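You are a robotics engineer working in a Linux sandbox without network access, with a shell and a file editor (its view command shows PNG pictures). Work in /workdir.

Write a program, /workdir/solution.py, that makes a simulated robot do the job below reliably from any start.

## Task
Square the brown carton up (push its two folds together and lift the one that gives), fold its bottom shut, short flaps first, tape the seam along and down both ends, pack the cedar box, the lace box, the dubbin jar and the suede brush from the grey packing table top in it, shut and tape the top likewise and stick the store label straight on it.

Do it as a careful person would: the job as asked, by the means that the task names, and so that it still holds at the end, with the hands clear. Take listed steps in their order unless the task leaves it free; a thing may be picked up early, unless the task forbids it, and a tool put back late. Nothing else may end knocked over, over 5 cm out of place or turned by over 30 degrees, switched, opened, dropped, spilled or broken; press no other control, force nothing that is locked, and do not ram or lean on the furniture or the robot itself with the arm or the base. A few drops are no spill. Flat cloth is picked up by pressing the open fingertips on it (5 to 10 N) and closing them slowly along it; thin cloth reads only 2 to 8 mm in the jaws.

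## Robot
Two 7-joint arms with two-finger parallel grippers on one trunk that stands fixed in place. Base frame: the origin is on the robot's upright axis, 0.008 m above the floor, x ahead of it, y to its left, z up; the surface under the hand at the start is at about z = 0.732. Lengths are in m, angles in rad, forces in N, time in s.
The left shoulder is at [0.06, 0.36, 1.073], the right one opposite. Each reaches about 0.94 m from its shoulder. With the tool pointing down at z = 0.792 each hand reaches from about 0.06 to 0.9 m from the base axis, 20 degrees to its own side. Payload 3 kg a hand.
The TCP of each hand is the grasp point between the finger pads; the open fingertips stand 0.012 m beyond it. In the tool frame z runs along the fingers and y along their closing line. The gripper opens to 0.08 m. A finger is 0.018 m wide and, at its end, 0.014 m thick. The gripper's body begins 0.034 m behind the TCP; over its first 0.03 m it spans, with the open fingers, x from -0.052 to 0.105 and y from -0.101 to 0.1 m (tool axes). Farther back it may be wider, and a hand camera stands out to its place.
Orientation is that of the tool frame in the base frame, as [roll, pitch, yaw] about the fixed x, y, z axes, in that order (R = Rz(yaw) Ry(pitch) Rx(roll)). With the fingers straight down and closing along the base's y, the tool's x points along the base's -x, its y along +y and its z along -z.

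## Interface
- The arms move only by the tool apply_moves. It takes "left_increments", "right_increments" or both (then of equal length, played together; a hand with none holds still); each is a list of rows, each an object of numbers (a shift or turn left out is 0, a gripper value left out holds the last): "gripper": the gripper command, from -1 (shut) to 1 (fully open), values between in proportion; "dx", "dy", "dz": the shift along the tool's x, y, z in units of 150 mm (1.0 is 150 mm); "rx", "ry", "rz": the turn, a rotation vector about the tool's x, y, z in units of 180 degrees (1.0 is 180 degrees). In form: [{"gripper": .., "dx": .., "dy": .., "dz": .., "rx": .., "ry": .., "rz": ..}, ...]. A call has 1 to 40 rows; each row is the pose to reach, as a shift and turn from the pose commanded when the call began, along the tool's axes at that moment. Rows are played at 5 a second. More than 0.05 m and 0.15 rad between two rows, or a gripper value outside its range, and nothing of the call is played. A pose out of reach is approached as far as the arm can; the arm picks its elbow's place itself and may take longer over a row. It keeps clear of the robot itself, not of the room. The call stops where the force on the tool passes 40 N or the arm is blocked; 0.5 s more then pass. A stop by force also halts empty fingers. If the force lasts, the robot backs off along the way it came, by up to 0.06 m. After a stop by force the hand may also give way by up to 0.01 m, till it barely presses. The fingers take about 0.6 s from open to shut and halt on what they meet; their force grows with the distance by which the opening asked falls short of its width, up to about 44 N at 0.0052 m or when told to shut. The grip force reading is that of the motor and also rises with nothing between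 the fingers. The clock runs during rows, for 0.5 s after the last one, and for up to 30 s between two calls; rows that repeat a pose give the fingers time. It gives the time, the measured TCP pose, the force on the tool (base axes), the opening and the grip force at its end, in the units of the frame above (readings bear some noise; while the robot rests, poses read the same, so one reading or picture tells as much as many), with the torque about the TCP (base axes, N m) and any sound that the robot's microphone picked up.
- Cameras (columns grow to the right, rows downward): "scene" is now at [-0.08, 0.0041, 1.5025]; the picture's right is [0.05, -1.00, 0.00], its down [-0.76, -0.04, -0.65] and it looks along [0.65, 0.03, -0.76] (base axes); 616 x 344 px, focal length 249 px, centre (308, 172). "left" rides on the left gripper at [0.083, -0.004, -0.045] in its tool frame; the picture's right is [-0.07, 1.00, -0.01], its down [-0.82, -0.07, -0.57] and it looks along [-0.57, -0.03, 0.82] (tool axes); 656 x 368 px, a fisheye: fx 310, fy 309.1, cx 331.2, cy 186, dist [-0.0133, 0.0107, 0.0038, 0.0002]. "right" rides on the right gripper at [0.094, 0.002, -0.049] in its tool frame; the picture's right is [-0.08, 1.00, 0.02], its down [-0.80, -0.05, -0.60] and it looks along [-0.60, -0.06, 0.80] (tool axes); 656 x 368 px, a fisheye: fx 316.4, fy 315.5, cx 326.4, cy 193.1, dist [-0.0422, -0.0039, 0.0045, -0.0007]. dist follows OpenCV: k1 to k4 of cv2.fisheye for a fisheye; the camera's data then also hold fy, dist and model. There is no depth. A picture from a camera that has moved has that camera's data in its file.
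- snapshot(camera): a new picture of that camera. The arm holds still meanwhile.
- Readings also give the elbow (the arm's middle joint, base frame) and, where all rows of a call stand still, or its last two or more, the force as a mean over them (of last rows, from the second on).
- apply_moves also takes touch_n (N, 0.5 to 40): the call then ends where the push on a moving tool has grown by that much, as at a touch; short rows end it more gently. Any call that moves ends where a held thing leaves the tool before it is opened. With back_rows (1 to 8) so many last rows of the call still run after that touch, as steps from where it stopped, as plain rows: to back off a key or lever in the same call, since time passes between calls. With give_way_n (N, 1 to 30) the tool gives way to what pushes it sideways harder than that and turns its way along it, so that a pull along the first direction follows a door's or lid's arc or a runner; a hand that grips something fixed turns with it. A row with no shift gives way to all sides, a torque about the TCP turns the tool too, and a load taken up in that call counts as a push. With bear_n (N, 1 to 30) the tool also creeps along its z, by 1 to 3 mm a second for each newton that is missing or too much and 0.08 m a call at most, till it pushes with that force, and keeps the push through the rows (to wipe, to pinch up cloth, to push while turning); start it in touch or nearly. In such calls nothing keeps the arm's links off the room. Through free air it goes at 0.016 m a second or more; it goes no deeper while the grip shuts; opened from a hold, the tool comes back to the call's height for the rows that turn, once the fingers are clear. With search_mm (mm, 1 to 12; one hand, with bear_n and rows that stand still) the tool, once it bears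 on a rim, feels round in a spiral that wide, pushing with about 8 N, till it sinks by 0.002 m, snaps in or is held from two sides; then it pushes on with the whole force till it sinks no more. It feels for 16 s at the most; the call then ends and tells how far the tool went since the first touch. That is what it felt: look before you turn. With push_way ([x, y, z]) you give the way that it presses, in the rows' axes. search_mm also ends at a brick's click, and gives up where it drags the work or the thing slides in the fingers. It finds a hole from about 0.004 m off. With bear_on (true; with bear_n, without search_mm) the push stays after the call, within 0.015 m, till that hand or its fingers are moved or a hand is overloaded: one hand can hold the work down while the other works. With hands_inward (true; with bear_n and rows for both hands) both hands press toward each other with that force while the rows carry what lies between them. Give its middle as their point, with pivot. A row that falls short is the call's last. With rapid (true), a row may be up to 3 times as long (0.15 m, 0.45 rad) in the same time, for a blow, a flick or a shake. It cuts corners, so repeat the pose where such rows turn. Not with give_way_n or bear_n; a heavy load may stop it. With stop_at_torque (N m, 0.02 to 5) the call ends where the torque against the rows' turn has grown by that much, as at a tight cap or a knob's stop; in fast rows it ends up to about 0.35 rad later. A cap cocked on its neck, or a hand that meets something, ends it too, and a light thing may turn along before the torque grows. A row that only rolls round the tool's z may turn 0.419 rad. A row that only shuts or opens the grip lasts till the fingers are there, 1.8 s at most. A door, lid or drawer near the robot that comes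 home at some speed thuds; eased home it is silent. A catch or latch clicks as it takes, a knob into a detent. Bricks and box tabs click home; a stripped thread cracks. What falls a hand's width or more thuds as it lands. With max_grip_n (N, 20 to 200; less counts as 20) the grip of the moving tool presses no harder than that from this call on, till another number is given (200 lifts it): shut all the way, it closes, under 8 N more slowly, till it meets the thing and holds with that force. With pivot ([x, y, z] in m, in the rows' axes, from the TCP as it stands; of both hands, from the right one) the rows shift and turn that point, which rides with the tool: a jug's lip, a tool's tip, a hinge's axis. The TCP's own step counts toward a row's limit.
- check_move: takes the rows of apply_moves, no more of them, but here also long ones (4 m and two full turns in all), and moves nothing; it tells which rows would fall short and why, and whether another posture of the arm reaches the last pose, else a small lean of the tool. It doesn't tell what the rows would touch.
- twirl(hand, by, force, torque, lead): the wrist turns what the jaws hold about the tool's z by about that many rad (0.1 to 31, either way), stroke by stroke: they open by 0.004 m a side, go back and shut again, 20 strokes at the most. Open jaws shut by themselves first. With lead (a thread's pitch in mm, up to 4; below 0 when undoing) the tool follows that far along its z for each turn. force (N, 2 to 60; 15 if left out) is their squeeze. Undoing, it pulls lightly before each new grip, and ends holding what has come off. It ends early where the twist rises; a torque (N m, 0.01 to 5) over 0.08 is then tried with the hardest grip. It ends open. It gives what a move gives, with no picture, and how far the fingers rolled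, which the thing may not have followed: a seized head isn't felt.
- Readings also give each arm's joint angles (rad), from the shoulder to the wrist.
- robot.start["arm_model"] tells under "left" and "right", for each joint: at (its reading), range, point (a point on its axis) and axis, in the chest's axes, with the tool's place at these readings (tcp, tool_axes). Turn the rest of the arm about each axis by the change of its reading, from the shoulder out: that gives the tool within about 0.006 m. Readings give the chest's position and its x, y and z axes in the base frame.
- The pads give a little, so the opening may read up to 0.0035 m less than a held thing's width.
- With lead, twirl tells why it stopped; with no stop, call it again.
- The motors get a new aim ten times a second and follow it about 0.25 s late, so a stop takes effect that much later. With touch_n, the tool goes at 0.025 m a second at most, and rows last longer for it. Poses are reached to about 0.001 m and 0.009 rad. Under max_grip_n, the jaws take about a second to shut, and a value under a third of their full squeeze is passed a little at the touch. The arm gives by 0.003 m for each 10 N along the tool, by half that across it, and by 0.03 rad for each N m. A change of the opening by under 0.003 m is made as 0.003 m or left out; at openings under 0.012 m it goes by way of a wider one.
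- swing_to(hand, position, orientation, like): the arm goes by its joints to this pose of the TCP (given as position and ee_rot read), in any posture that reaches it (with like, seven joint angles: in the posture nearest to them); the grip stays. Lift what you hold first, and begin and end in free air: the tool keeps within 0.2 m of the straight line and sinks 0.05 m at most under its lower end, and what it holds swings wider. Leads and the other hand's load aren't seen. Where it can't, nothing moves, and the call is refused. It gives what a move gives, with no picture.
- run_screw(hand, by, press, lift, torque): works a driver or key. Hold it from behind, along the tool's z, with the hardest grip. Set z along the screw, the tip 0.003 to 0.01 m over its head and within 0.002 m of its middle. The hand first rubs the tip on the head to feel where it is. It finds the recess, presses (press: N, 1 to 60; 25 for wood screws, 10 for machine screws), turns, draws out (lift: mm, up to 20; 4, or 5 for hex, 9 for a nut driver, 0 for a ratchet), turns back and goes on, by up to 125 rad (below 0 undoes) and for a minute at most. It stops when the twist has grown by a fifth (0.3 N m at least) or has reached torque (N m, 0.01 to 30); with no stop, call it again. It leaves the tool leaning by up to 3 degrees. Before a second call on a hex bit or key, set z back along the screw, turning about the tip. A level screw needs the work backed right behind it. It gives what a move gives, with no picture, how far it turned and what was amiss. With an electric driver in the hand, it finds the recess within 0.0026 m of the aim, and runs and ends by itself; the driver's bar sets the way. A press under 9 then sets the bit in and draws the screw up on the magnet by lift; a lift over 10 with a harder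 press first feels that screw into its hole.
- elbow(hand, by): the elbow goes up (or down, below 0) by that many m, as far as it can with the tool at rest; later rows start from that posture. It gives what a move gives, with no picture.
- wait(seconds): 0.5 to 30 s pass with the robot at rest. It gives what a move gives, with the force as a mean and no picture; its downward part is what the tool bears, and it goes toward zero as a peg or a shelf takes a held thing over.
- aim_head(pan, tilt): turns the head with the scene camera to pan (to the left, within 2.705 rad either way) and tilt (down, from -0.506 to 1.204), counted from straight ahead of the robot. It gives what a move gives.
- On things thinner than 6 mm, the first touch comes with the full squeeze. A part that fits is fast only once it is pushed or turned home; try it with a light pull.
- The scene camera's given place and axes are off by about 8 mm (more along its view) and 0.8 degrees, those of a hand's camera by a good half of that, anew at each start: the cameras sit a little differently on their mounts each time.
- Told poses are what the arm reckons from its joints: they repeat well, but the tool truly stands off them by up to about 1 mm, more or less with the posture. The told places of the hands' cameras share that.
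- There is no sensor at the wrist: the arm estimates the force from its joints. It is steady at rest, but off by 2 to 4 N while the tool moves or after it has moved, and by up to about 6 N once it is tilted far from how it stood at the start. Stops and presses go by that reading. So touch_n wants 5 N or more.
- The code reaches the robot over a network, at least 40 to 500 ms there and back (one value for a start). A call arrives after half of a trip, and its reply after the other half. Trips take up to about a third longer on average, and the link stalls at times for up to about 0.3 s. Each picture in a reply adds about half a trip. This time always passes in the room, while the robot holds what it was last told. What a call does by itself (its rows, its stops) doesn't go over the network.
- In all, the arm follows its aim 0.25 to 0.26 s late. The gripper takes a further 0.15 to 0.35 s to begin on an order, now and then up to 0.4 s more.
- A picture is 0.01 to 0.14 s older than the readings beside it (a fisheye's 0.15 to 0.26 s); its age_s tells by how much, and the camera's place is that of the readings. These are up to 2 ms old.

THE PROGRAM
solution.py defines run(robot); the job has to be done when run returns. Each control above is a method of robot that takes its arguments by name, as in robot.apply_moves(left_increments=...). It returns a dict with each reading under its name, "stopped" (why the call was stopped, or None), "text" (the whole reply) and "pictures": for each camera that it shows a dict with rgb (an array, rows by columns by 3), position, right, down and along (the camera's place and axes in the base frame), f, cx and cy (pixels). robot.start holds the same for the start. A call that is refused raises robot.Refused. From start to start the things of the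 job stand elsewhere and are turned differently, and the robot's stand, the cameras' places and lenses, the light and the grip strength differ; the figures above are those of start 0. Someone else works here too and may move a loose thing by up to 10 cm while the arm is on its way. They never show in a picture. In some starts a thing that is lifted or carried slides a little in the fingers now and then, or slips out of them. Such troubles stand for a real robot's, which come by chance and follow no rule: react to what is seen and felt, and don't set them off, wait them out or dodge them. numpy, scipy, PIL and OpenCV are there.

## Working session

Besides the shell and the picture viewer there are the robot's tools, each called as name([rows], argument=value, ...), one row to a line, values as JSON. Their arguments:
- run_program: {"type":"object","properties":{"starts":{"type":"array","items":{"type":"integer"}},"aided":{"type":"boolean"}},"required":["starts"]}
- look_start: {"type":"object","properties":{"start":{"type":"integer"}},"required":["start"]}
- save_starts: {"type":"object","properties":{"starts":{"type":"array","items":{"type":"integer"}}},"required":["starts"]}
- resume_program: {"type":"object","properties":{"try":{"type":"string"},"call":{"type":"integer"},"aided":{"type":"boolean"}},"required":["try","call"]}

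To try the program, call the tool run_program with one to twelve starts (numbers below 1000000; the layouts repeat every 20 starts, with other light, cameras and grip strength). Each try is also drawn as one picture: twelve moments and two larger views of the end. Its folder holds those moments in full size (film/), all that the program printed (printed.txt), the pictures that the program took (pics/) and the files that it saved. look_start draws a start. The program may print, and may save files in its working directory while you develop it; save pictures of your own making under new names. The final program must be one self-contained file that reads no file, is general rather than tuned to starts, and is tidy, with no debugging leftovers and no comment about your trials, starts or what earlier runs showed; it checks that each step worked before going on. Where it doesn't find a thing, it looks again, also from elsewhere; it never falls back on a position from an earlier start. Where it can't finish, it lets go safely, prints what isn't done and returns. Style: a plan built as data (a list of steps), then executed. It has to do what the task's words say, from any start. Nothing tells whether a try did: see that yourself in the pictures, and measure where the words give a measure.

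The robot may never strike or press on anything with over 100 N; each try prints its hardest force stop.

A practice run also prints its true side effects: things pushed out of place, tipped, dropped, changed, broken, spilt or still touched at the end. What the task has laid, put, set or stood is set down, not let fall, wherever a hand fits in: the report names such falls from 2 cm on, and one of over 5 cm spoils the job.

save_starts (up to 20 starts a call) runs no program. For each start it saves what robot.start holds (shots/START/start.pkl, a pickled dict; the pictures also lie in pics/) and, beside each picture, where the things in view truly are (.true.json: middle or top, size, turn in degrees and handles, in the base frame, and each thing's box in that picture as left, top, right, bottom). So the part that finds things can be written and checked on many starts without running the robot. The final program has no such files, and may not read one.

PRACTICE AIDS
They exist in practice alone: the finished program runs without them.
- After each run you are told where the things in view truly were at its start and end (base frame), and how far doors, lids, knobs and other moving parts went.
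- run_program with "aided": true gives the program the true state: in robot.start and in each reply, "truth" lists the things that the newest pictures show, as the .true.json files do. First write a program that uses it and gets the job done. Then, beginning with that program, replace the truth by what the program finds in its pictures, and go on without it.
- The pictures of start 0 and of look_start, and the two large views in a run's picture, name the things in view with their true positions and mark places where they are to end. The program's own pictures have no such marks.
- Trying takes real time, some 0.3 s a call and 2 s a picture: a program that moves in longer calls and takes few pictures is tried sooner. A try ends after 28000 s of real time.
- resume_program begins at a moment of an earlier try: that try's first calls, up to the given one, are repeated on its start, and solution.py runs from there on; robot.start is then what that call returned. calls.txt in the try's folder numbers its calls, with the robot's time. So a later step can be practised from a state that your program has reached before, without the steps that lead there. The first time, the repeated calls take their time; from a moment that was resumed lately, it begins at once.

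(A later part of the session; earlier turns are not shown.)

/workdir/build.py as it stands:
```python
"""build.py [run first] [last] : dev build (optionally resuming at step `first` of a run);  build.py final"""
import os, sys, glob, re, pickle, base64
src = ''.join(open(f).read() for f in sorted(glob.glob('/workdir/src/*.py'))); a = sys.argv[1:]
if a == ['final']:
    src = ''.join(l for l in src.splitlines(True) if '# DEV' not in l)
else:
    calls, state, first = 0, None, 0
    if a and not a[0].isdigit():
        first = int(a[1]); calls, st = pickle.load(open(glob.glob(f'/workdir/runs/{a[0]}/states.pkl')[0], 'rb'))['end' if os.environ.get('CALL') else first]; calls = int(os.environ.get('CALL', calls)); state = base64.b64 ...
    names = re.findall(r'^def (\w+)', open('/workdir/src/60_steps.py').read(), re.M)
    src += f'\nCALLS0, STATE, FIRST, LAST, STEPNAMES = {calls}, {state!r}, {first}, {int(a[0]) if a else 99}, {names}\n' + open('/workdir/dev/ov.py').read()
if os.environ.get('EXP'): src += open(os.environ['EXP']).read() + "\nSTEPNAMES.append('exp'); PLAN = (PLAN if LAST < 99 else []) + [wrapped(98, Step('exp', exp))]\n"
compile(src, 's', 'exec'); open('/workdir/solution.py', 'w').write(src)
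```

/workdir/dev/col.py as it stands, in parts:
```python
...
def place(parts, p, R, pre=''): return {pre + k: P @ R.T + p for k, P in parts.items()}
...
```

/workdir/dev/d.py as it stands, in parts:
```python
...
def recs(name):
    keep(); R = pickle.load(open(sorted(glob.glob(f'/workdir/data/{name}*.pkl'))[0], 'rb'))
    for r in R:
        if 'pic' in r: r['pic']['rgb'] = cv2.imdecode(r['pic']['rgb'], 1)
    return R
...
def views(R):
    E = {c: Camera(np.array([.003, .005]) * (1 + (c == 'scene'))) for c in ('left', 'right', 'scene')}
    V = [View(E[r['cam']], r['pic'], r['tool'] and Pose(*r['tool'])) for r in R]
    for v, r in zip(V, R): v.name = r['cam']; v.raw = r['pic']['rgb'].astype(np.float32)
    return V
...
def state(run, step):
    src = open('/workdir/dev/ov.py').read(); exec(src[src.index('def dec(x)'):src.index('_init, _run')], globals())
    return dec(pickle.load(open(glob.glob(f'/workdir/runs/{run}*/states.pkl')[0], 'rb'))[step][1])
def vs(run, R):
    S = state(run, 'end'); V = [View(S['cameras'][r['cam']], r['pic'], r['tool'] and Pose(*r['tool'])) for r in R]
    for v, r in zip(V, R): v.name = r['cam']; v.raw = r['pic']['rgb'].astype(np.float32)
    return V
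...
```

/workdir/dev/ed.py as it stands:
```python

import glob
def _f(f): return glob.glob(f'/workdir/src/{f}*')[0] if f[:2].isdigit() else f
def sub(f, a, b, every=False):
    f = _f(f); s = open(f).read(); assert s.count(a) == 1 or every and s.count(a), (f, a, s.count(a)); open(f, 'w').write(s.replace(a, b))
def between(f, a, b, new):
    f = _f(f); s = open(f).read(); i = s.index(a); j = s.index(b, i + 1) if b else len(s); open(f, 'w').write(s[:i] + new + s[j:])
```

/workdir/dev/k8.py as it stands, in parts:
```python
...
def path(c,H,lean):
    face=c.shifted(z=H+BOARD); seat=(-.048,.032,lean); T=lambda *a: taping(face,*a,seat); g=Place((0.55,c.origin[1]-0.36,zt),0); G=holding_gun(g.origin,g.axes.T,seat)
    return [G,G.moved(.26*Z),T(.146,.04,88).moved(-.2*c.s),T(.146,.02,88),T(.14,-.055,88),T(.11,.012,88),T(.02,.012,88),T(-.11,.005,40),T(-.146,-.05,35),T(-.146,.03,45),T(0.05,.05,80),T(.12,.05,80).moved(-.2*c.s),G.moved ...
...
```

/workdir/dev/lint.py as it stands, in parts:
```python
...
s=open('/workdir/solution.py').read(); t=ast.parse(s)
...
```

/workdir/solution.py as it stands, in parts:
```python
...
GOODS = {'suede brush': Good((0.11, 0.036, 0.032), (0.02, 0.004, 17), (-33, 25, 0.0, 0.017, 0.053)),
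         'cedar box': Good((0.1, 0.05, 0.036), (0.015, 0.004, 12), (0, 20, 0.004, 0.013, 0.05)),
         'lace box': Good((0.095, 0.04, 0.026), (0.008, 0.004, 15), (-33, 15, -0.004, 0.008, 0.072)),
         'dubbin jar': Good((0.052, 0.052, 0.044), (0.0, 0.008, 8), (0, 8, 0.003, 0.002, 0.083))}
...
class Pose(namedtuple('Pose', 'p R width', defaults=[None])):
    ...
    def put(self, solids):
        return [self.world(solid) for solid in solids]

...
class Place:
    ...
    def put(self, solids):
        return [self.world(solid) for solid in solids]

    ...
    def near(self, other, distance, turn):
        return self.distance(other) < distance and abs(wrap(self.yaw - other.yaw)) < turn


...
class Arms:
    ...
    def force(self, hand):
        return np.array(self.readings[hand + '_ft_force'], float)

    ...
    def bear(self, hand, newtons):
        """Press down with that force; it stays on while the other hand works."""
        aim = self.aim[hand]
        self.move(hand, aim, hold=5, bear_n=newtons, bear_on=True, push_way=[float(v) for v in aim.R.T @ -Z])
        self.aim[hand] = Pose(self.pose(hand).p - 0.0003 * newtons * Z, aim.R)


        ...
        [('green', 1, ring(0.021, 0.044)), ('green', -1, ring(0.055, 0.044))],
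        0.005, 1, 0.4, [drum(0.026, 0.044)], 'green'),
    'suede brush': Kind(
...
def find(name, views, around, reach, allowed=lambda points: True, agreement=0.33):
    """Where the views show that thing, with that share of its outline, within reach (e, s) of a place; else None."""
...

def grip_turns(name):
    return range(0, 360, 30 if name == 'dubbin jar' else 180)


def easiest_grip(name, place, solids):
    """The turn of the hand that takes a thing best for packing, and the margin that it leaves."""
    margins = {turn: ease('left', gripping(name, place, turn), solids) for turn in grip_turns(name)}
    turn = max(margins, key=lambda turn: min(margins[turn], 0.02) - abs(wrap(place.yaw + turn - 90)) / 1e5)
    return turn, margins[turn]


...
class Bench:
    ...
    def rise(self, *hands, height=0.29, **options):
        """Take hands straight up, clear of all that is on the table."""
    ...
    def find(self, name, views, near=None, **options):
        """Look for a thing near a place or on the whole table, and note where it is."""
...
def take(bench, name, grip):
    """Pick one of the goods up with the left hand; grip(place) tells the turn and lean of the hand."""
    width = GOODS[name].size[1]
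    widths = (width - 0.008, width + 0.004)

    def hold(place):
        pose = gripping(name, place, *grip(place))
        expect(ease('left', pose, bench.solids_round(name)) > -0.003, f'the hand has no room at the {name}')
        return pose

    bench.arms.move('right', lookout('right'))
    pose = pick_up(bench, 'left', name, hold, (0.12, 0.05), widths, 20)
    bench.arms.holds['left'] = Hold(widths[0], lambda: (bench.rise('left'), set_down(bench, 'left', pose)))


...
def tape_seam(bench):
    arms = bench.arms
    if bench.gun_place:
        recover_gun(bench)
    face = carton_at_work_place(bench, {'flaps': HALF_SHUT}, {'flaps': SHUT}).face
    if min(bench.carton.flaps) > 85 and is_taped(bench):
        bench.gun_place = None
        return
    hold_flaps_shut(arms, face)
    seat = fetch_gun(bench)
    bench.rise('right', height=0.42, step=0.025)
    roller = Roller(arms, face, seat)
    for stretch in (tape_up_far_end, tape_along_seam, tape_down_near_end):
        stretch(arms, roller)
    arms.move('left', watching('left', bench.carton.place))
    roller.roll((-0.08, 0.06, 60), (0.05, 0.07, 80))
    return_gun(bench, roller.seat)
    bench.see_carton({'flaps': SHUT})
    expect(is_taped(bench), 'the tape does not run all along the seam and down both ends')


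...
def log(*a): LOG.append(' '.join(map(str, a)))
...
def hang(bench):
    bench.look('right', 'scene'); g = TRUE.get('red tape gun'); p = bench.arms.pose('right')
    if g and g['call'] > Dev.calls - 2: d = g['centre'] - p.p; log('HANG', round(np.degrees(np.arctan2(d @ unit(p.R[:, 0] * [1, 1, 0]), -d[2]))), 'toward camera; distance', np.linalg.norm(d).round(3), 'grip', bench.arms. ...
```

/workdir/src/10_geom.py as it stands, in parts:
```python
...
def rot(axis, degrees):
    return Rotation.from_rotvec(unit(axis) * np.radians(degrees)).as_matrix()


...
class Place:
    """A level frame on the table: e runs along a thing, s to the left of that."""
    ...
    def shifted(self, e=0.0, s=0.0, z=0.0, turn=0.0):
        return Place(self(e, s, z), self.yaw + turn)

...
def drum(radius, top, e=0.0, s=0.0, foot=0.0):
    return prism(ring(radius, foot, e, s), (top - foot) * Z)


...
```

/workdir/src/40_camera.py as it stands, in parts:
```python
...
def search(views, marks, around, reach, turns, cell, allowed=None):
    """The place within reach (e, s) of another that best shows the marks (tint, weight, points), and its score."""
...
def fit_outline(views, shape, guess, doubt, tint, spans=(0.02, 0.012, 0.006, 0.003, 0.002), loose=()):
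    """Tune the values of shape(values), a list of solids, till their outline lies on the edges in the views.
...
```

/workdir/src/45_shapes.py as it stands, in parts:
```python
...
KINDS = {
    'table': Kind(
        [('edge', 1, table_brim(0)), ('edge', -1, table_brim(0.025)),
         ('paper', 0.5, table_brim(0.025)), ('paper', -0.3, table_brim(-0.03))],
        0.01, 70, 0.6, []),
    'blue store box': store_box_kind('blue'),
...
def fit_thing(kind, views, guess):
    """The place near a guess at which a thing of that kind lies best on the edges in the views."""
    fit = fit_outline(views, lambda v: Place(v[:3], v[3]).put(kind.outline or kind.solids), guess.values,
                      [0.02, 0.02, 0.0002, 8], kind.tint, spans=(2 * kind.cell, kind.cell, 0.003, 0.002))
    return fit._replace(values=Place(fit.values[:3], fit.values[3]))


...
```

```bash
cd /workdir && grep -A12 "#183 t333" runs/120_start165/log.txt | cut -c1-150; grep -B8 "#180 t330" runs/120_start165/log.txt | cut -c1-150;  grep "^FIND label" runs/120_start165/log.txt; awk '/^STEP 14/{f=1} /^STEP 15/{f=0} f' runs/120_start172/log.txt | tail -32 | cut -c1-120; sed -n 138,195p src/45_shapes.py; grep -n "def box_kind" -A8 src/45_shapes.py;  grep -n "^Kind" -B4 -A2 src/45_shapes.py; grep -n "def gripping" -A10 src/30_poses.py; cat dev/sh.py
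```

```text
  #183 t333 L1695 l [0.475 0.064 0.942] F[0 1 6] w34.3 r* [ 0.461 -0.442  0.789] F[ 1  1 -1] w49.7 stopped in row 7 (right hand): the force on the too
  #184 t336 L1699 l [0.475 0.064 0.942] F[-1  2  7] w34.3 r* [ 0.46  -0.441  1.038] F[-1  0  0] w49.7 
  #185 t337 L1693 l [0.475 0.064 0.942] F[-2  1  8] w34.3 r* [ 0.46  -0.444  0.988] F[0 1 1] w79.4 
FIND tape gun [ 0.5   -0.418 13.269] [2.89 0.91] [-1. -1.]
  #187 t339 L1693 l [0.475 0.064 0.942] F[-1  0  7] w34.3 r* [ 0.459 -0.446  0.889] F[0 2 1] w79.4 
FIND tape gun [ 0.499 -0.415 13.873] [2.86 0.59] [-2.  2.]
  #189 t341 L1694 l [0.475 0.064 0.942] F[-3  0  8] w34.3 r* [ 0.458 -0.443  0.824] F[ 0  0 -1] w49.7 
  #190 t343 L1695 l [0.475 0.064 0.942] F[-2  2  8] w34.3 r* [ 0.458 -0.443  0.789] F[ 2  0 -2] w49.7 
  #191 t345 L1696 l [0.475 0.064 0.942] F[-1  2  8] w34.3 r* [ 0.458 -0.443  0.789] F[ 0  1 -1] w22.0 
  #192 t347 L1959 l [0.475 0.064 0.942] F[-1  1  7] w34.3 r* [ 0.458 -0.443  0.789] F[1 1 0] w26.9 
  #193 t349 L1960 l [0.475 0.064 0.942] F[-2  1  8] w34.3 r* [ 0.478 -0.438  0.789] F[0 0 0] w26.9 
  #194 t351 L1961 l [0.475 0.064 0.942] F[-2  1  7] w34.3 r* [ 0.478 -0.438  0.789] F[1 0 0] w22.0 
  #195 t360 L1963 l [0.475 0.064 0.942] F[0 1 7] w34.3 r* [ 0.522 -0.427  0.934] F[ 0  6 -4] w22.0 
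CARTON on flaps [0.537 0.072] 5.7 87.3 [53 90 48 90] agr 0.76 0.59 | true [0.538 0.071 0.874] yaw 5.0 tilt 90 bbf=46 bw=92 fbf=52 ftf=2 lbf=89 lw=88 r
  #173 t319 L2201 l* [0.475 0.067 1.04 ] F[2 1 0] w80.1 r* [ 0.501 -0.371  1.147] F[0 0 0] w79.4 
  #174 t320 L2202 l* [0.474 0.066 1.   ] F[-1  1  0] w80.1 r [ 0.501 -0.37   1.148] F[ 0 -1 -1] w79.4 
  #175 t322 L2204 l* [0.475 0.066 0.949] F[-3  2  7] w34.7 r [ 0.501 -0.37   1.148] F[-1  1 -2] w79.4 
  #176 t323 L2205 l* [0.475 0.066 0.941] F[-2  1  9] w33.6 r [ 0.501 -0.371  1.148] F[ 0  1 -1] w79.4 
  #177 t325 L2206 l* [0.475 0.065 0.939] F[-3  1 17] w33.3 r [ 0.501 -0.371  1.148] F[ 0  1 -1] w79.4 
  #178 t327 L1693 l [0.475 0.064 0.939] F[-3  0 18] w33.3 r* [ 0.459 -0.443  0.987] F[1 1 0] w79.4 
FIND tape gun [ 0.5   -0.417 13.303] [2.89 0.88] [-1.  0.]
  #180 t330 L1693 l [0.475 0.064 0.939] F[-3  0 18] w33.3 r* [ 0.46  -0.444  0.887] F[ 1  1 -2] w79.4 
FIND label [   0.446   -0.567 -190.196] [3.27 0.98] [-0.  1.]
FIND label [   0.446   -0.568 -190.451] [3.35 1.  ] [-0. -0.]
  #528 t914 L1693 l* [0.478 0.317 0.897] F[-1  1  0] w79.8 r [ 0.379 -0.47   1.151] F[ 1  0 -1] w79.8 
FIND dubbin jar [ 0.485  0.323 31.9  ] [1.   0.37] [4. 2.]
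  #530 t916 L1693 l* [0.485 0.323 0.826] F[1 2 0] w79.8 r [ 0.379 -0.47   1.151] F[3 0 0] w79.8 
FIND dubbin jar [ 0.486  0.323 47.687] [0.99 0.34] [5. 2.]
  #532 t919 L1693 l* [0.486 0.323 1.031] F[ 0  2 -1] w79.8 r [ 0.38  -0.47   1.151] F[ 1 -1 -1] w79.8 
FIND dubbin jar [ 0.484  0.316 42.53 ] [1.   0.53] [ 3. -5.]
  #534 t921 L1693 l* [0.483 0.316 0.897] F[-1  2  0] w79.8 r [ 0.379 -0.47   1.151] F[ 3 -1  1] w79.8 
FIND dubbin jar none
  #536 t923 L1693 l* [0.484 0.316 1.031] F[-1  2 -2] w79.8 r [ 0.38  -0.47   1.151] F[3 1 0] w79.8 
FIND dubbin jar [ 0.486  0.323 25.628] [1.   0.56] [5. 2.]
  #538 t926 L1693 l* [0.485 0.324 0.897] F[-1  1 -1] w79.8 r [ 0.379 -0.47   1.151] F[ 2 -1 -2] w79.8 
FIND dubbin jar [ 0.483  0.325 32.171] [0.99 0.34] [2. 4.]
  #540 t928 L1693 l* [0.483 0.326 0.827] F[-1  2 -1] w79.8 r [ 0.38  -0.47   1.151] F[ 1 -1 -2] w79.8 
FIND dubbin jar [ 0.484  0.311 22.372] [0.43 0.43] [  3. -10.]
  #542 t930 L1694 l* [0.484 0.312 0.812] F[0 2 0] w75.6 r [ 0.379 -0.47   1.151] F[ 1 -1 -3] w79.8 
  #543 t932 L1695 l* [0.483 0.312 0.776] F[ 0  2 -2] w75.6 r [ 0.379 -0.47   1.151] F[ 1 -1 -3] w79.8 
  #544 t936 L1696 l* [0.483 0.312 0.777] F[ 0  2 -1] w44.7 r [ 0.379 -0.47   1.151] F[ 1 -1 -3] w79.8 
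  #545 t938 L2267 l* [0.582 0.337 0.843] F[ 1  2 -1] w44.7 r [ 0.379 -0.47   1.151] F[2 1 1] w79.8 
  #546 t940 L2268 l* [0.58  0.336 0.992] F[ 0  1 -2] w44.7 r [ 0.38  -0.47   1.151] F[3 0 0] w79.8 
  #547 t943 L2271 l [0.58  0.336 0.991] F[-1  0 -1] w44.7 r* [ 0.61  -0.167  1.071] F[ 0 -1  1] w79.8 
  #550 t946 L2271 l [0.58  0.336 0.991] F[-1  1 -1] w44.7 r [ 0.61  -0.167  1.071] F[0 0 1] w79.8 
CARTON upright [0.61  0.063] 5.3 92.3 [-51   1 -47  -1] agr 0.91 | true [0.611 0.061 0.794] yaw -175.0 tilt 90 bbf=90 bt
  #551 t948 L2276 l* [0.61  0.064 0.901] F[-1  0  0] w44.7 r [ 0.609 -0.167  1.071] F[ 2 -1  1] w79.8 
  #552 t950 L2278 l* [0.61  0.064 0.839] F[-1  1  0] w44.7 r [ 0.609 -0.167  1.071] F[ 2 -1  1] w79.8 
  #553 t952 L2280 l* [0.613 0.065 0.824] F[-1  1 -1] w44.7 r [ 0.61  -0.167  1.071] F[ 2 -1  1] w79.8 
  #554 t954 L2282 l* [0.613 0.065 0.824] F[-1  1  0] w65.7 r [ 0.609 -0.167  1.071] F[ 2 -1  1] w79.8 
  #555 t956 L2283 l* [0.611 0.065 0.853] F[-1  1  0] w65.7 r [ 0.609 -0.167  1.071] F[2 0 0] w79.8 
  #556 t957 L2285 l* [0.61  0.065 0.854] F[0 1 0] w65.7 r [ 0.609 -0.167  1.071] F[3 0 0] w79.8 
  #557 t959 L2287 l* [0.611 0.065 0.961] F[-1  2 -1] w65.7 r [ 0.61  -0.167  1.071] F[2 0 0] w79.8 
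  #558 t960 L2293 l* [0.61  0.065 0.991] F[-1  3  0] w65.7 r [ 0.61  -0.167  1.071] F[ 2 -1  0] w79.8 
  #559 t961 L2294 l* [0.61  0.058 0.992] F[ 0  2 -1] w79.8 r [ 0.609 -0.167  1.071] F[ 2 -1 -1] w79.8 
PACKED dubbin jar 6.658953
def relocated(views, carton):
    """The carton at the place near its last one where the views show most of it."""
    corners = corners_of(carton._replace(place=ORIGIN).solids)
    points = np.unique((corners + 0.015 * unit(corners.mean(0) - corners)).round(2), axis=0)
    marks = [('tan', 1, point[None]) for point in points]
    return carton._replace(place=search(views, marks, carton.place, (0.15, 0.15), range(-50, 51, 5), 0.01)[0])


def fit_carton(views, guess):
    """The carton that is like the guess and lies best on the edges in the views."""
    def carton_of(values):
        return Carton(Place([*values[:2], guess.place.origin[2]], values[2]), guess.stance, values[3], values[4:])

    flap_doubts = [1 if flap > 85 or guess.stance == 'lying' else 10 for flap in guess.flaps]
    fit = fit_outline(views, lambda values: carton_of(values).solids,
                      [*guess.place.values[[0, 1, 3]], guess.angle, *guess.flaps],
                      [0.02, 0.02, 8, 2 if guess.angle > 84 else 8, *flap_doubts], 'tan')
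    return fit._replace(values=carton_of(fit.values))


def fit_thing(kind, views, guess):
    """The place near a guess at which a thing of that kind lies best on the edges in the views."""
    fit = fit_outline(views, lambda v: Place(v[:3], v[3]).put(kind.outline or kind.solids), guess.values,
                      [0.02, 0.02, 0.0002, 8], kind.tint, spans=(2 * kind.cell, kind.cell, 0.003, 0.002))
    return fit._replace(values=Place(fit.values[:3], fit.values[3]))


def find(name, views, around, reach, allowed=lambda points: True, agreement=0.33):
    """Where the views show that thing, with that share of its outline, within reach (e, s) of a place; else None."""
    kind, false_leads = KINDS[name], []
    step = np.degrees(2 * kind.cell / max(np.linalg.norm(points[:, :2], axis=1).max() for _, _, points in kind.marks))

    def open_to_search(points):
        return allowed(points) & np.all([np.linalg.norm(points - lead, axis=-1) > 0.04 for lead in false_leads], axis=0)

    for _ in range(4):
        lead, _ = search(views, kind.marks, around, reach, np.arange(-kind.sweep / 2, kind.sweep / 2, step),
                         kind.cell, open_to_search)
        place, score = max((search(views, kind.marks, start, [3 * kind.cell] * 2,
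                                   np.linspace(-step, step, 9), kind.cell / 2, limit)
                            for start, limit in ((lead, None), (around, open_to_search))), key=lambda found: found[1])
        place.info = (score, 0)  # DEV
        if score < kind.least:
            break
        if not kind.tint:
            return place
        fit = max((fit_thing(kind, views, guess) for guess in (place, around) if guess.near(place, 0.05, 20)),
                  key=lambda fit: fit.agreement)
        if fit.agreement > agreement:
            fit.values.info = (score, fit.agreement)  # DEV
            return fit.values
        false_leads.append(place.origin)
    return None


68:def box_kind(tint, length, width, height):
69-    return Kind([(tint, 1, border(length - 0.005, width - 0.005, height)),
70-                 (tint, -0.5, patch(length - 0.03, width - 0.03, height)),
71-                 (tint, -1, border(length + 0.05, width + 0.05, height))],
72-                0.005, 180, 0.33, [block(length, width, height)], tint)
73-
74-
75-def store_box_kind(tint):
76-    return Kind([(tint, 1, patch(0.21, 0.28, 0.138)), (tint, -1, patch(0.15, 0.37, 0.138, count=(5, 2))),
91-
92-
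93-# How a thing is found and what room it takes: its marks, the grain and the turns of the search for them, the least
94-# score that counts, its solids, and the tint and the solids (if others) whose outline tells its place exactly.
95:Kind = namedtuple('Kind', 'marks cell sweep least solids tint outline', defaults=[None, None])
96-KINDS = {
97-    'table': Kind(
171:def gripping(name, place, turn, lean=None):
172-    """The left hand round one of the goods, with its camera turned by that angle from the thing's length."""
173-    (_, width, height), (off_middle, depth, packing_lean), _ = GOODS[name]
174-    along = place.shifted(turn=turn)
175-    return Pose(along(off_middle, 0, height - depth), leaning(along.e, packing_lean if lean is None else lean, along.e),
176-                width + 0.024)
177-
178-
179-def dragging(top, R):
180-    """A hand turned by R, with its shut fingertips on a place on top of a thing."""
181-    pose = fingertip(top.origin, R, 0)
"""sh.py run cols cam slice [x0 x1 y0 y1] : recorded pictures"""
exec(open('/workdir/dev/d.py').read())
a=sys.argv[1:]; R=[r for r in recs(a[0]) if r['cam'][0] in a[2]]; R=eval(f'R[{a[3]}]') if ':' in a[3] else [r for r in R if r['call'] in eval(f'[{a[3]}]')]
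x0,x1,y0,y1=map(int,a[4:8]) if len(a)>4 else (0,999,0,999); print([r['call'] for r in R])
save([r['pic']['rgb'][y0:y1,x0:x1] for r in R],cols=int(a[1]))
```

```bash
cd /workdir && python3 dev/sh.py 120_start172 2 l 533,535,541,560 && cp /tmp/a.png /tmp/b.png && python3 dev/sh.py 120_start165 2 r 181,188
```

```text
[533, 535, 541, 560]
[181, 188]
```

View /tmp/b.png

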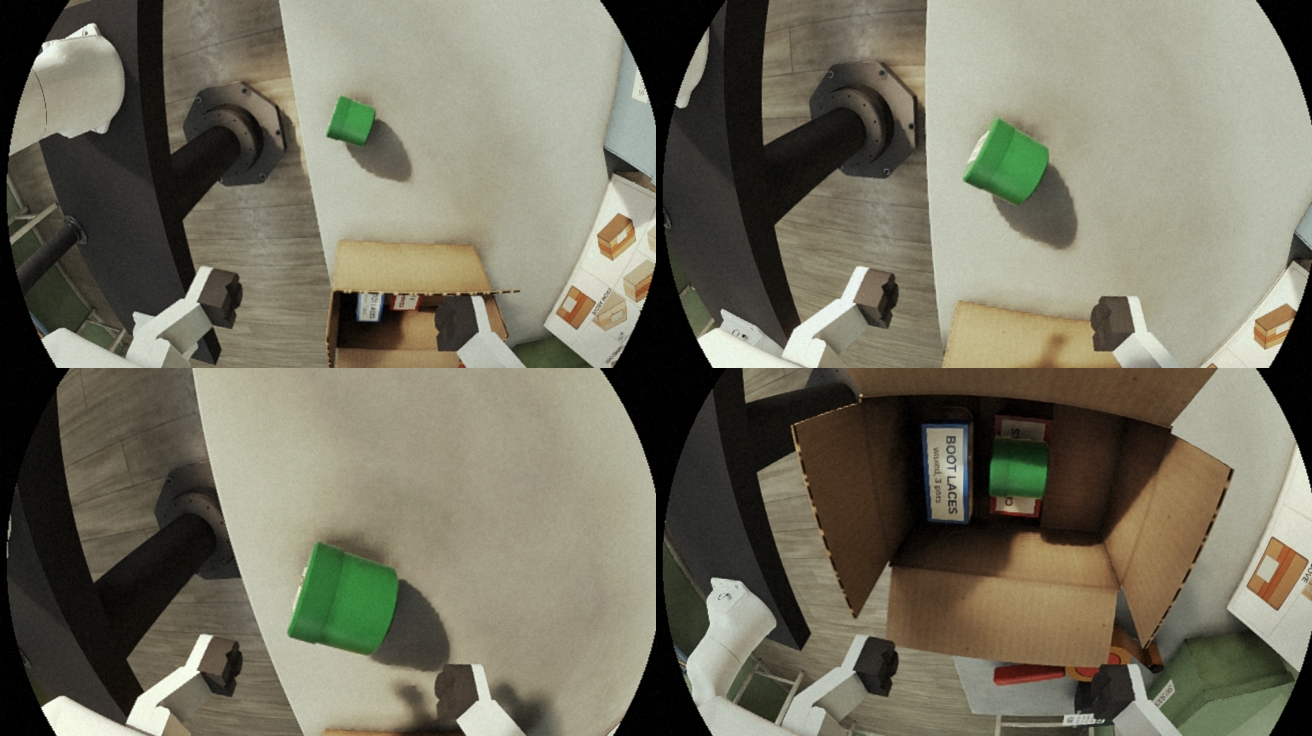

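View /tmp/a.png

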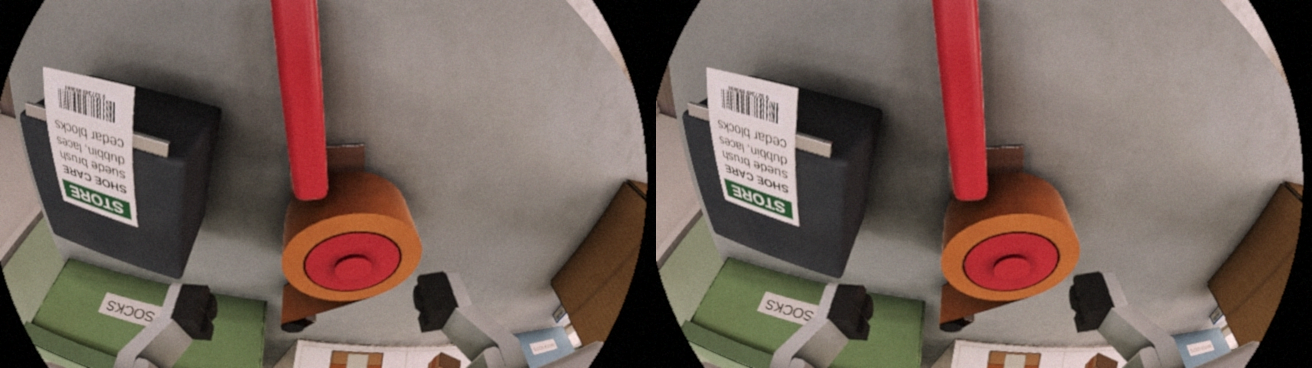

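```bash
cd /workdir && grep -n "^class Place" -A52 src/10_geom.py | cut -d- -f2- ; grep -n "^def drum" -A3 src/10_geom.py; cat > dev/j1.py <<'E'
"""upright or toppled jar"""
exec(open('/workdir/dev/d.py').read())
import time
C = []
for d in sorted(glob.glob('/workdir/runs/120_*')):
    run = os.path.basename(d); R = [r for r in recs(run) if r['cam'] == 'left' and 'dubbin jar' in r['truth'] and r['tag'] in (1, 14) and r['tool'][2] > 0.07]
    z = state(run, 'end')['things']['table'].origin[2]
    R = [r for r in R if r['truth']['dubbin jar']['centre'][2] < z + 0.03 and np.linalg.norm((r['truth']['dubbin jar']['centre'] - r['tool'][0])[:2]) < 0.03]
    if '172' in run: R = R[:4] + R[4::3]
    for r, v in zip(R, vs(run, R)): t = r['truth']['dubbin jar']; C.append((run[-3:], r['call'], v, np.array([*t['centre'][:2], z]), t['tilt'], r['tool'][0][2] - z))
for body, lid in eval(sys.argv[1]):
    up = [drum(body, lid), drum(0.026, 0.044, foot=lid)] if body else [drum(lid, 0.044)]; side = [(s - 0.022 * Z) @ rot(X, 90) + 0.026 * Z for s in up]; K = KINDS['dubbin jar']; O = []; t0 = time.time()
    for run, call, v, p, tilt, h in C:
        g = search([v], K.marks, Place(p, 0), (0.02, 0.02), [0], 0.0025)[0]
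        a = fit_thing(K._replace(outline=up), [v], g); b = max((fit_thing(K._replace(outline=side), [v], g.shifted(turn=t)) for t in range(0, 360 if body else 180, 30)), key=lambda f: f.agreement)
        O.append((tilt > 45, a.agreement, b.agreement, 1000 * np.linalg.norm(a.values.origin - p), 1000 * np.linalg.norm(b.values.origin - p), b.values.yaw % 180))
    O = np.array(O); U, S = O[O[:, 0] == 0], O[O[:, 0] == 1]; print(body, lid, 'time', round((time.time() - t0) / len(C), 2))
    print(' upright', len(U), 'agr', np.percentile(U[:, 1], [0, 50]).round(2), 'side-up', np.percentile(U[:, 2] - U[:, 1], [50, 90, 100]).round(2), 'err', np.percentile(U[:, 3], [50, 100]).round(1), np.percentile(U[:, 4], [50, 100]).round(1))
    print(' toppled', len(S), 'agr', np.percentile(S[:, 2], [0, 50]).round(2), 'side-up', np.percentile(S[:, 2] - S[:, 1], [0, 10, 50]).round(2), 'err', np.percentile(S[:, 4], [50, 100]).round(1), S[:, 5].round().astype(int))
E
OMP_NUM_THREADS=1 python3 dev/j1.py "[(0,0.026),(0,0.025),(0.0245,0.031),(0.0235,0.031)]"
```

```text
64:class Place:
    """A level frame on the table: e runs along a thing, s to the left of that."""

    def __init__(self, origin, yaw):
        self.origin, self.yaw = np.array(origin, float), float(yaw)
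        self.e = np.array([cos(yaw), sin(yaw), 0.0])
        self.s = np.array([-sin(yaw), cos(yaw), 0.0])
        self.axes = np.array([self.e, self.s, Z])
        self.values = np.array([*self.origin, self.yaw])

    def __call__(self, e=0.0, s=0.0, z=0.0):
        return self.origin + e * self.e + s * self.s + z * Z

    def world(self, points):
        return self.origin + np.asarray(points) @ self.axes

    def put(self, solids):
        return [self.world(solid) for solid in solids]

    def local(self, points):
        return (np.asarray(points) - self.origin) @ self.axes.T

    def moved(self, shift):
        return Place(self.origin + shift, self.yaw)

    def shifted(self, e=0.0, s=0.0, z=0.0, turn=0.0):
        return Place(self(e, s, z), self.yaw + turn)

    def toward(self, other, share, turn_share=None):
        turn = wrap(other.yaw - self.yaw) * (share if turn_share is None else turn_share)
        return Place(self.origin + share * (other.origin - self.origin), self.yaw + turn)

    def distance(self, other):
        return float(np.linalg.norm((self.origin - other.origin)[:2]))

    def near(self, other, distance, turn):
        return self.distance(other) < distance and abs(wrap(self.yaw - other.yaw)) < turn


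ORIGIN = Place((0, 0, 0), 0)


def lattice(e, s, z=0.0):
    return np.stack(np.broadcast_arrays(np.reshape(e, (-1, 1)), np.reshape(s, (1, -1)), z), -1).astype(float)


def patch(length, width, z, e=0.0, s=0.0, count=(5, 3)):
    return lattice(e + length * np.linspace(-0.5, 0.5, count[0]),
                   s + width * np.linspace(-0.5, 0.5, count[1]), z).reshape(-1, 3)


def border(length, width, z, count=(8, 5)):
    return np.vstack([patch(length, width, z, count=(count[0], 2)),
134:def drum(radius, top, e=0.0, s=0.0, foot=0.0):
135-    return prism(ring(radius, foot, e, s), (top - foot) * Z)
136-
137-
0 0.026 time 0.08
 upright 46 agr [0.   0.66] side-up [-0.31 -0.18  0.  ] err [ 1.6 21.4] [ 4.6 21.4]
 toppled 17 agr [0.41 0.47] side-up [0.06 0.1  0.15] err [2.4 5. ] [94 91 88 79 78 79 78 83 82 83 78 84 84 83 78 83 79]
0 0.025 time 0.07
 upright 46 agr [0.   0.87] side-up [-0.45 -0.32  0.  ] err [ 1.1 21.4] [ 4.8 21.4]
 toppled 17 agr [0.48 0.59] side-up [0.14 0.16 0.22] err [1.7 3.3] [94 90 93 79 78 79 78 82 79 82 79 83 81 79 78 82 79]
0.0245 0.031 time 0.18
 upright 46 agr [0.   0.73] side-up [-0.35 -0.19  0.  ] err [ 1.1 21.4] [ 5.1 21.4]
 toppled 17 agr [0.53 0.66] side-up [0.18 0.28 0.38] err [1.7 2.3] [93 92 93 79 78 78 78 81 78 81 80 81 81 78 78 81 79]
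0.0235 0.031 time 0.18
 upright 46 agr [0.   0.78] side-up [-0.38 -0.16  0.  ] err [ 1.8 21.4] [ 5.6 21.4]
 toppled 17 agr [0.5  0.61] side-up [0.19 0.26 0.38] err [1.8 3.2] [93 96 93 80 78 78 79 80 79 81 82 81 81 79 78 80 79]
```

```bash
cd /workdir && python3 - <<'E'
exec(open('dev/ed.py').read())
sub('45',"0.005, 1, 0.4, [drum(0.026, 0.044)], 'green'),","0.005, 1, 0.4, [drum(0.026, 0.044)], 'green', [drum(0.025, 0.044)]),")
between('45','def fit_thing(','def find(name','''class Toppled(Place):
    """The place of the jar when it lies on its side, with its axis along s."""

    outline = [drum(0.025, 0.022, foot=-0.022) @ rot(X, 90) + 0.026 * Z]


def fit_thing(kind, views, guess):
    """The place near a guess at which a thing of that kind lies best on the edges in the views."""
    solids = guess.outline if isinstance(guess, Toppled) else kind.outline or kind.solids
    fit = fit_outline(views, lambda v: Place(v[:3], v[3]).put(solids), guess.values,
                      [0.02, 0.02, 0.0002, 8], kind.tint, spans=(2 * kind.cell, kind.cell, 0.003, 0.002))
    return fit._replace(values=type(guess)(fit.values[:3], fit.values[3]))


''')
sub('45','''        fit = max((fit_thing(kind, views, guess) for guess in (place, around) if guess.near(place, 0.05, 20)),
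                  key=lambda fit: fit.agreement)
''','''        guesses = [guess for guess in (place, around) if guess.near(place, 0.05, 20)]
        guesses += [Toppled(place.origin, place.yaw + turn) for turn in range(-90, 90, 30) if name == 'dubbin jar']
        fit = max((fit_thing(kind, views, guess) for guess in guesses), key=lambda fit: fit.agreement)
''')
sub('50','''def grip_turns(name):
    return range(0, 360, 30 if name == 'dubbin jar' else 180)''','''def grip_turns(name, place):
    return range(0, 360, 30 if name == 'dubbin jar' and not isinstance(place, Toppled) else 180)''')
sub('50','in grip_turns(name)','in grip_turns(name, place)',every=True)
sub('60','''    width = GOODS[name].size[1]
    widths = (width - 0.008, width + 0.004)
''','''    _, width, height = GOODS[name].size
    widths = (height - 0.005, width + 0.004)      # it may lie on its side
''')
sub('60','''    bench.rise('right', height=0.42, step=0.025)
    roller''','''    bench.rise('right', height=0.42, step=0.025)
    if arms.force('left')[2] < 10:      # a stop of the other hand ends the push
        arms.bear('left', 18)
    roller''')
E
grep -h -A0 "L22[12][0-9] l \[" runs/120_*/log.txt | awk '{print $3}' | sort | uniq -c | head; grep -n "rise('right', height=0.42" solution.py; python3 dev/wrap.py; python3 build.py final; python3 dev/lint.py; grep -n "def search" -A22 src/40_camera.py | tail -5
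cat >> dev/j1.py <<'E'
O = []
for run, call, v, p, tilt, h in C:
    g = find('dubbin jar', [v], Place(p + [0.02, -0.01, 0], 10), (0.13, 0.13)); g2 = g and find('dubbin jar', [v], g, (0.13, 0.13))
    O.append((tilt > 45, type(g).__name__, type(g2).__name__, g and bool(g.near(g2, 0.003, 8)), g and bool(np.linalg.norm(g.origin - p) < 0.004)))
import collections; print(collections.Counter(O))
E
OMP_NUM_THREADS=1 python3 dev/j1.py "[]"
```

```text
     65 
     25 L2219
     24 L2224
     20 L2226
2219:    bench.rise('right', height=0.42, step=0.025)
long fit_outline 46
tail "d.')\n" False
120-    return best
121-
122-
123-def outline(view, solids, points, tangents):
124-    """Which edge points lie on the solids' outline in that view, and the outward normals in the picture."""
Counter({(False, 'Place', 'Place', True, True): 39, (True, 'Toppled', 'Toppled', True, True): 17, (False, 'Place', 'Place', False, True): 6, (False, 'NoneType', 'NoneType', None, None): 1})
```

```bash
cd /workdir && python3 - <<'E'
exec(open('dev/ed.py').read())
between('45','''    solids = guess.outline if isinstance''','''    return fit._replace(values=type(guess)''','''    if isinstance(guess, Toppled):
        kind = kind._replace(outline=guess.outline, sweep=180)
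    fit = fit_outline(views, lambda v: Place(v[:3], v[3]).put(kind.outline or kind.solids), guess.values,
                      [0.02, 0.02, 0.0002, min(kind.sweep, 8)], kind.tint,
                      spans=(2 * kind.cell, kind.cell, 0.003, 0.002))
''')
E
OMP_NUM_THREADS=1 python3 dev/j1.py "[]"; grep -h " L2219 " runs/120_*/log.txt | sed 's/.*l \[[^]]*\] F\[\([^]]*\)\].*/\1/' | awk '{printf "%s ", $3}'; python3 dev/wrap.py; python3 build.py final; python3 dev/lint.py; grep -c "DEV\|log(\|hang(" solution.py; grep -n "DEV\|log(\|hang(" solution.py; awk 'length>120' solution.py | wc -l; rm -rf src_121; cp -r src src_121; cp solution.py dev/solution_121.py
```

```text
Counter({(False, 'Place', 'Place', True, True): 42, (True, 'Toppled', 'Toppled', True, True): 17, (False, 'Place', 'Place', False, True): 3, (False, 'NoneType', 'NoneType', None, None): 1})
19 19 18 17 18 19 18 18 18 18 18 16 7 16 20 18 17 17 17 18 18 18 16 17 18 long fit_outline 46
tail "d.')\n" False
2
640:    'edge': lambda u, w, light: ramp(sum(ndimage.gaussian_gradient_magnitude(x, 2) for x in (u, w, np.log(light))),
2185:        colours = np.log(np.median([sample(channel, pixels) for channel in cv2.split(view.rgb)], axis=2))
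0
```

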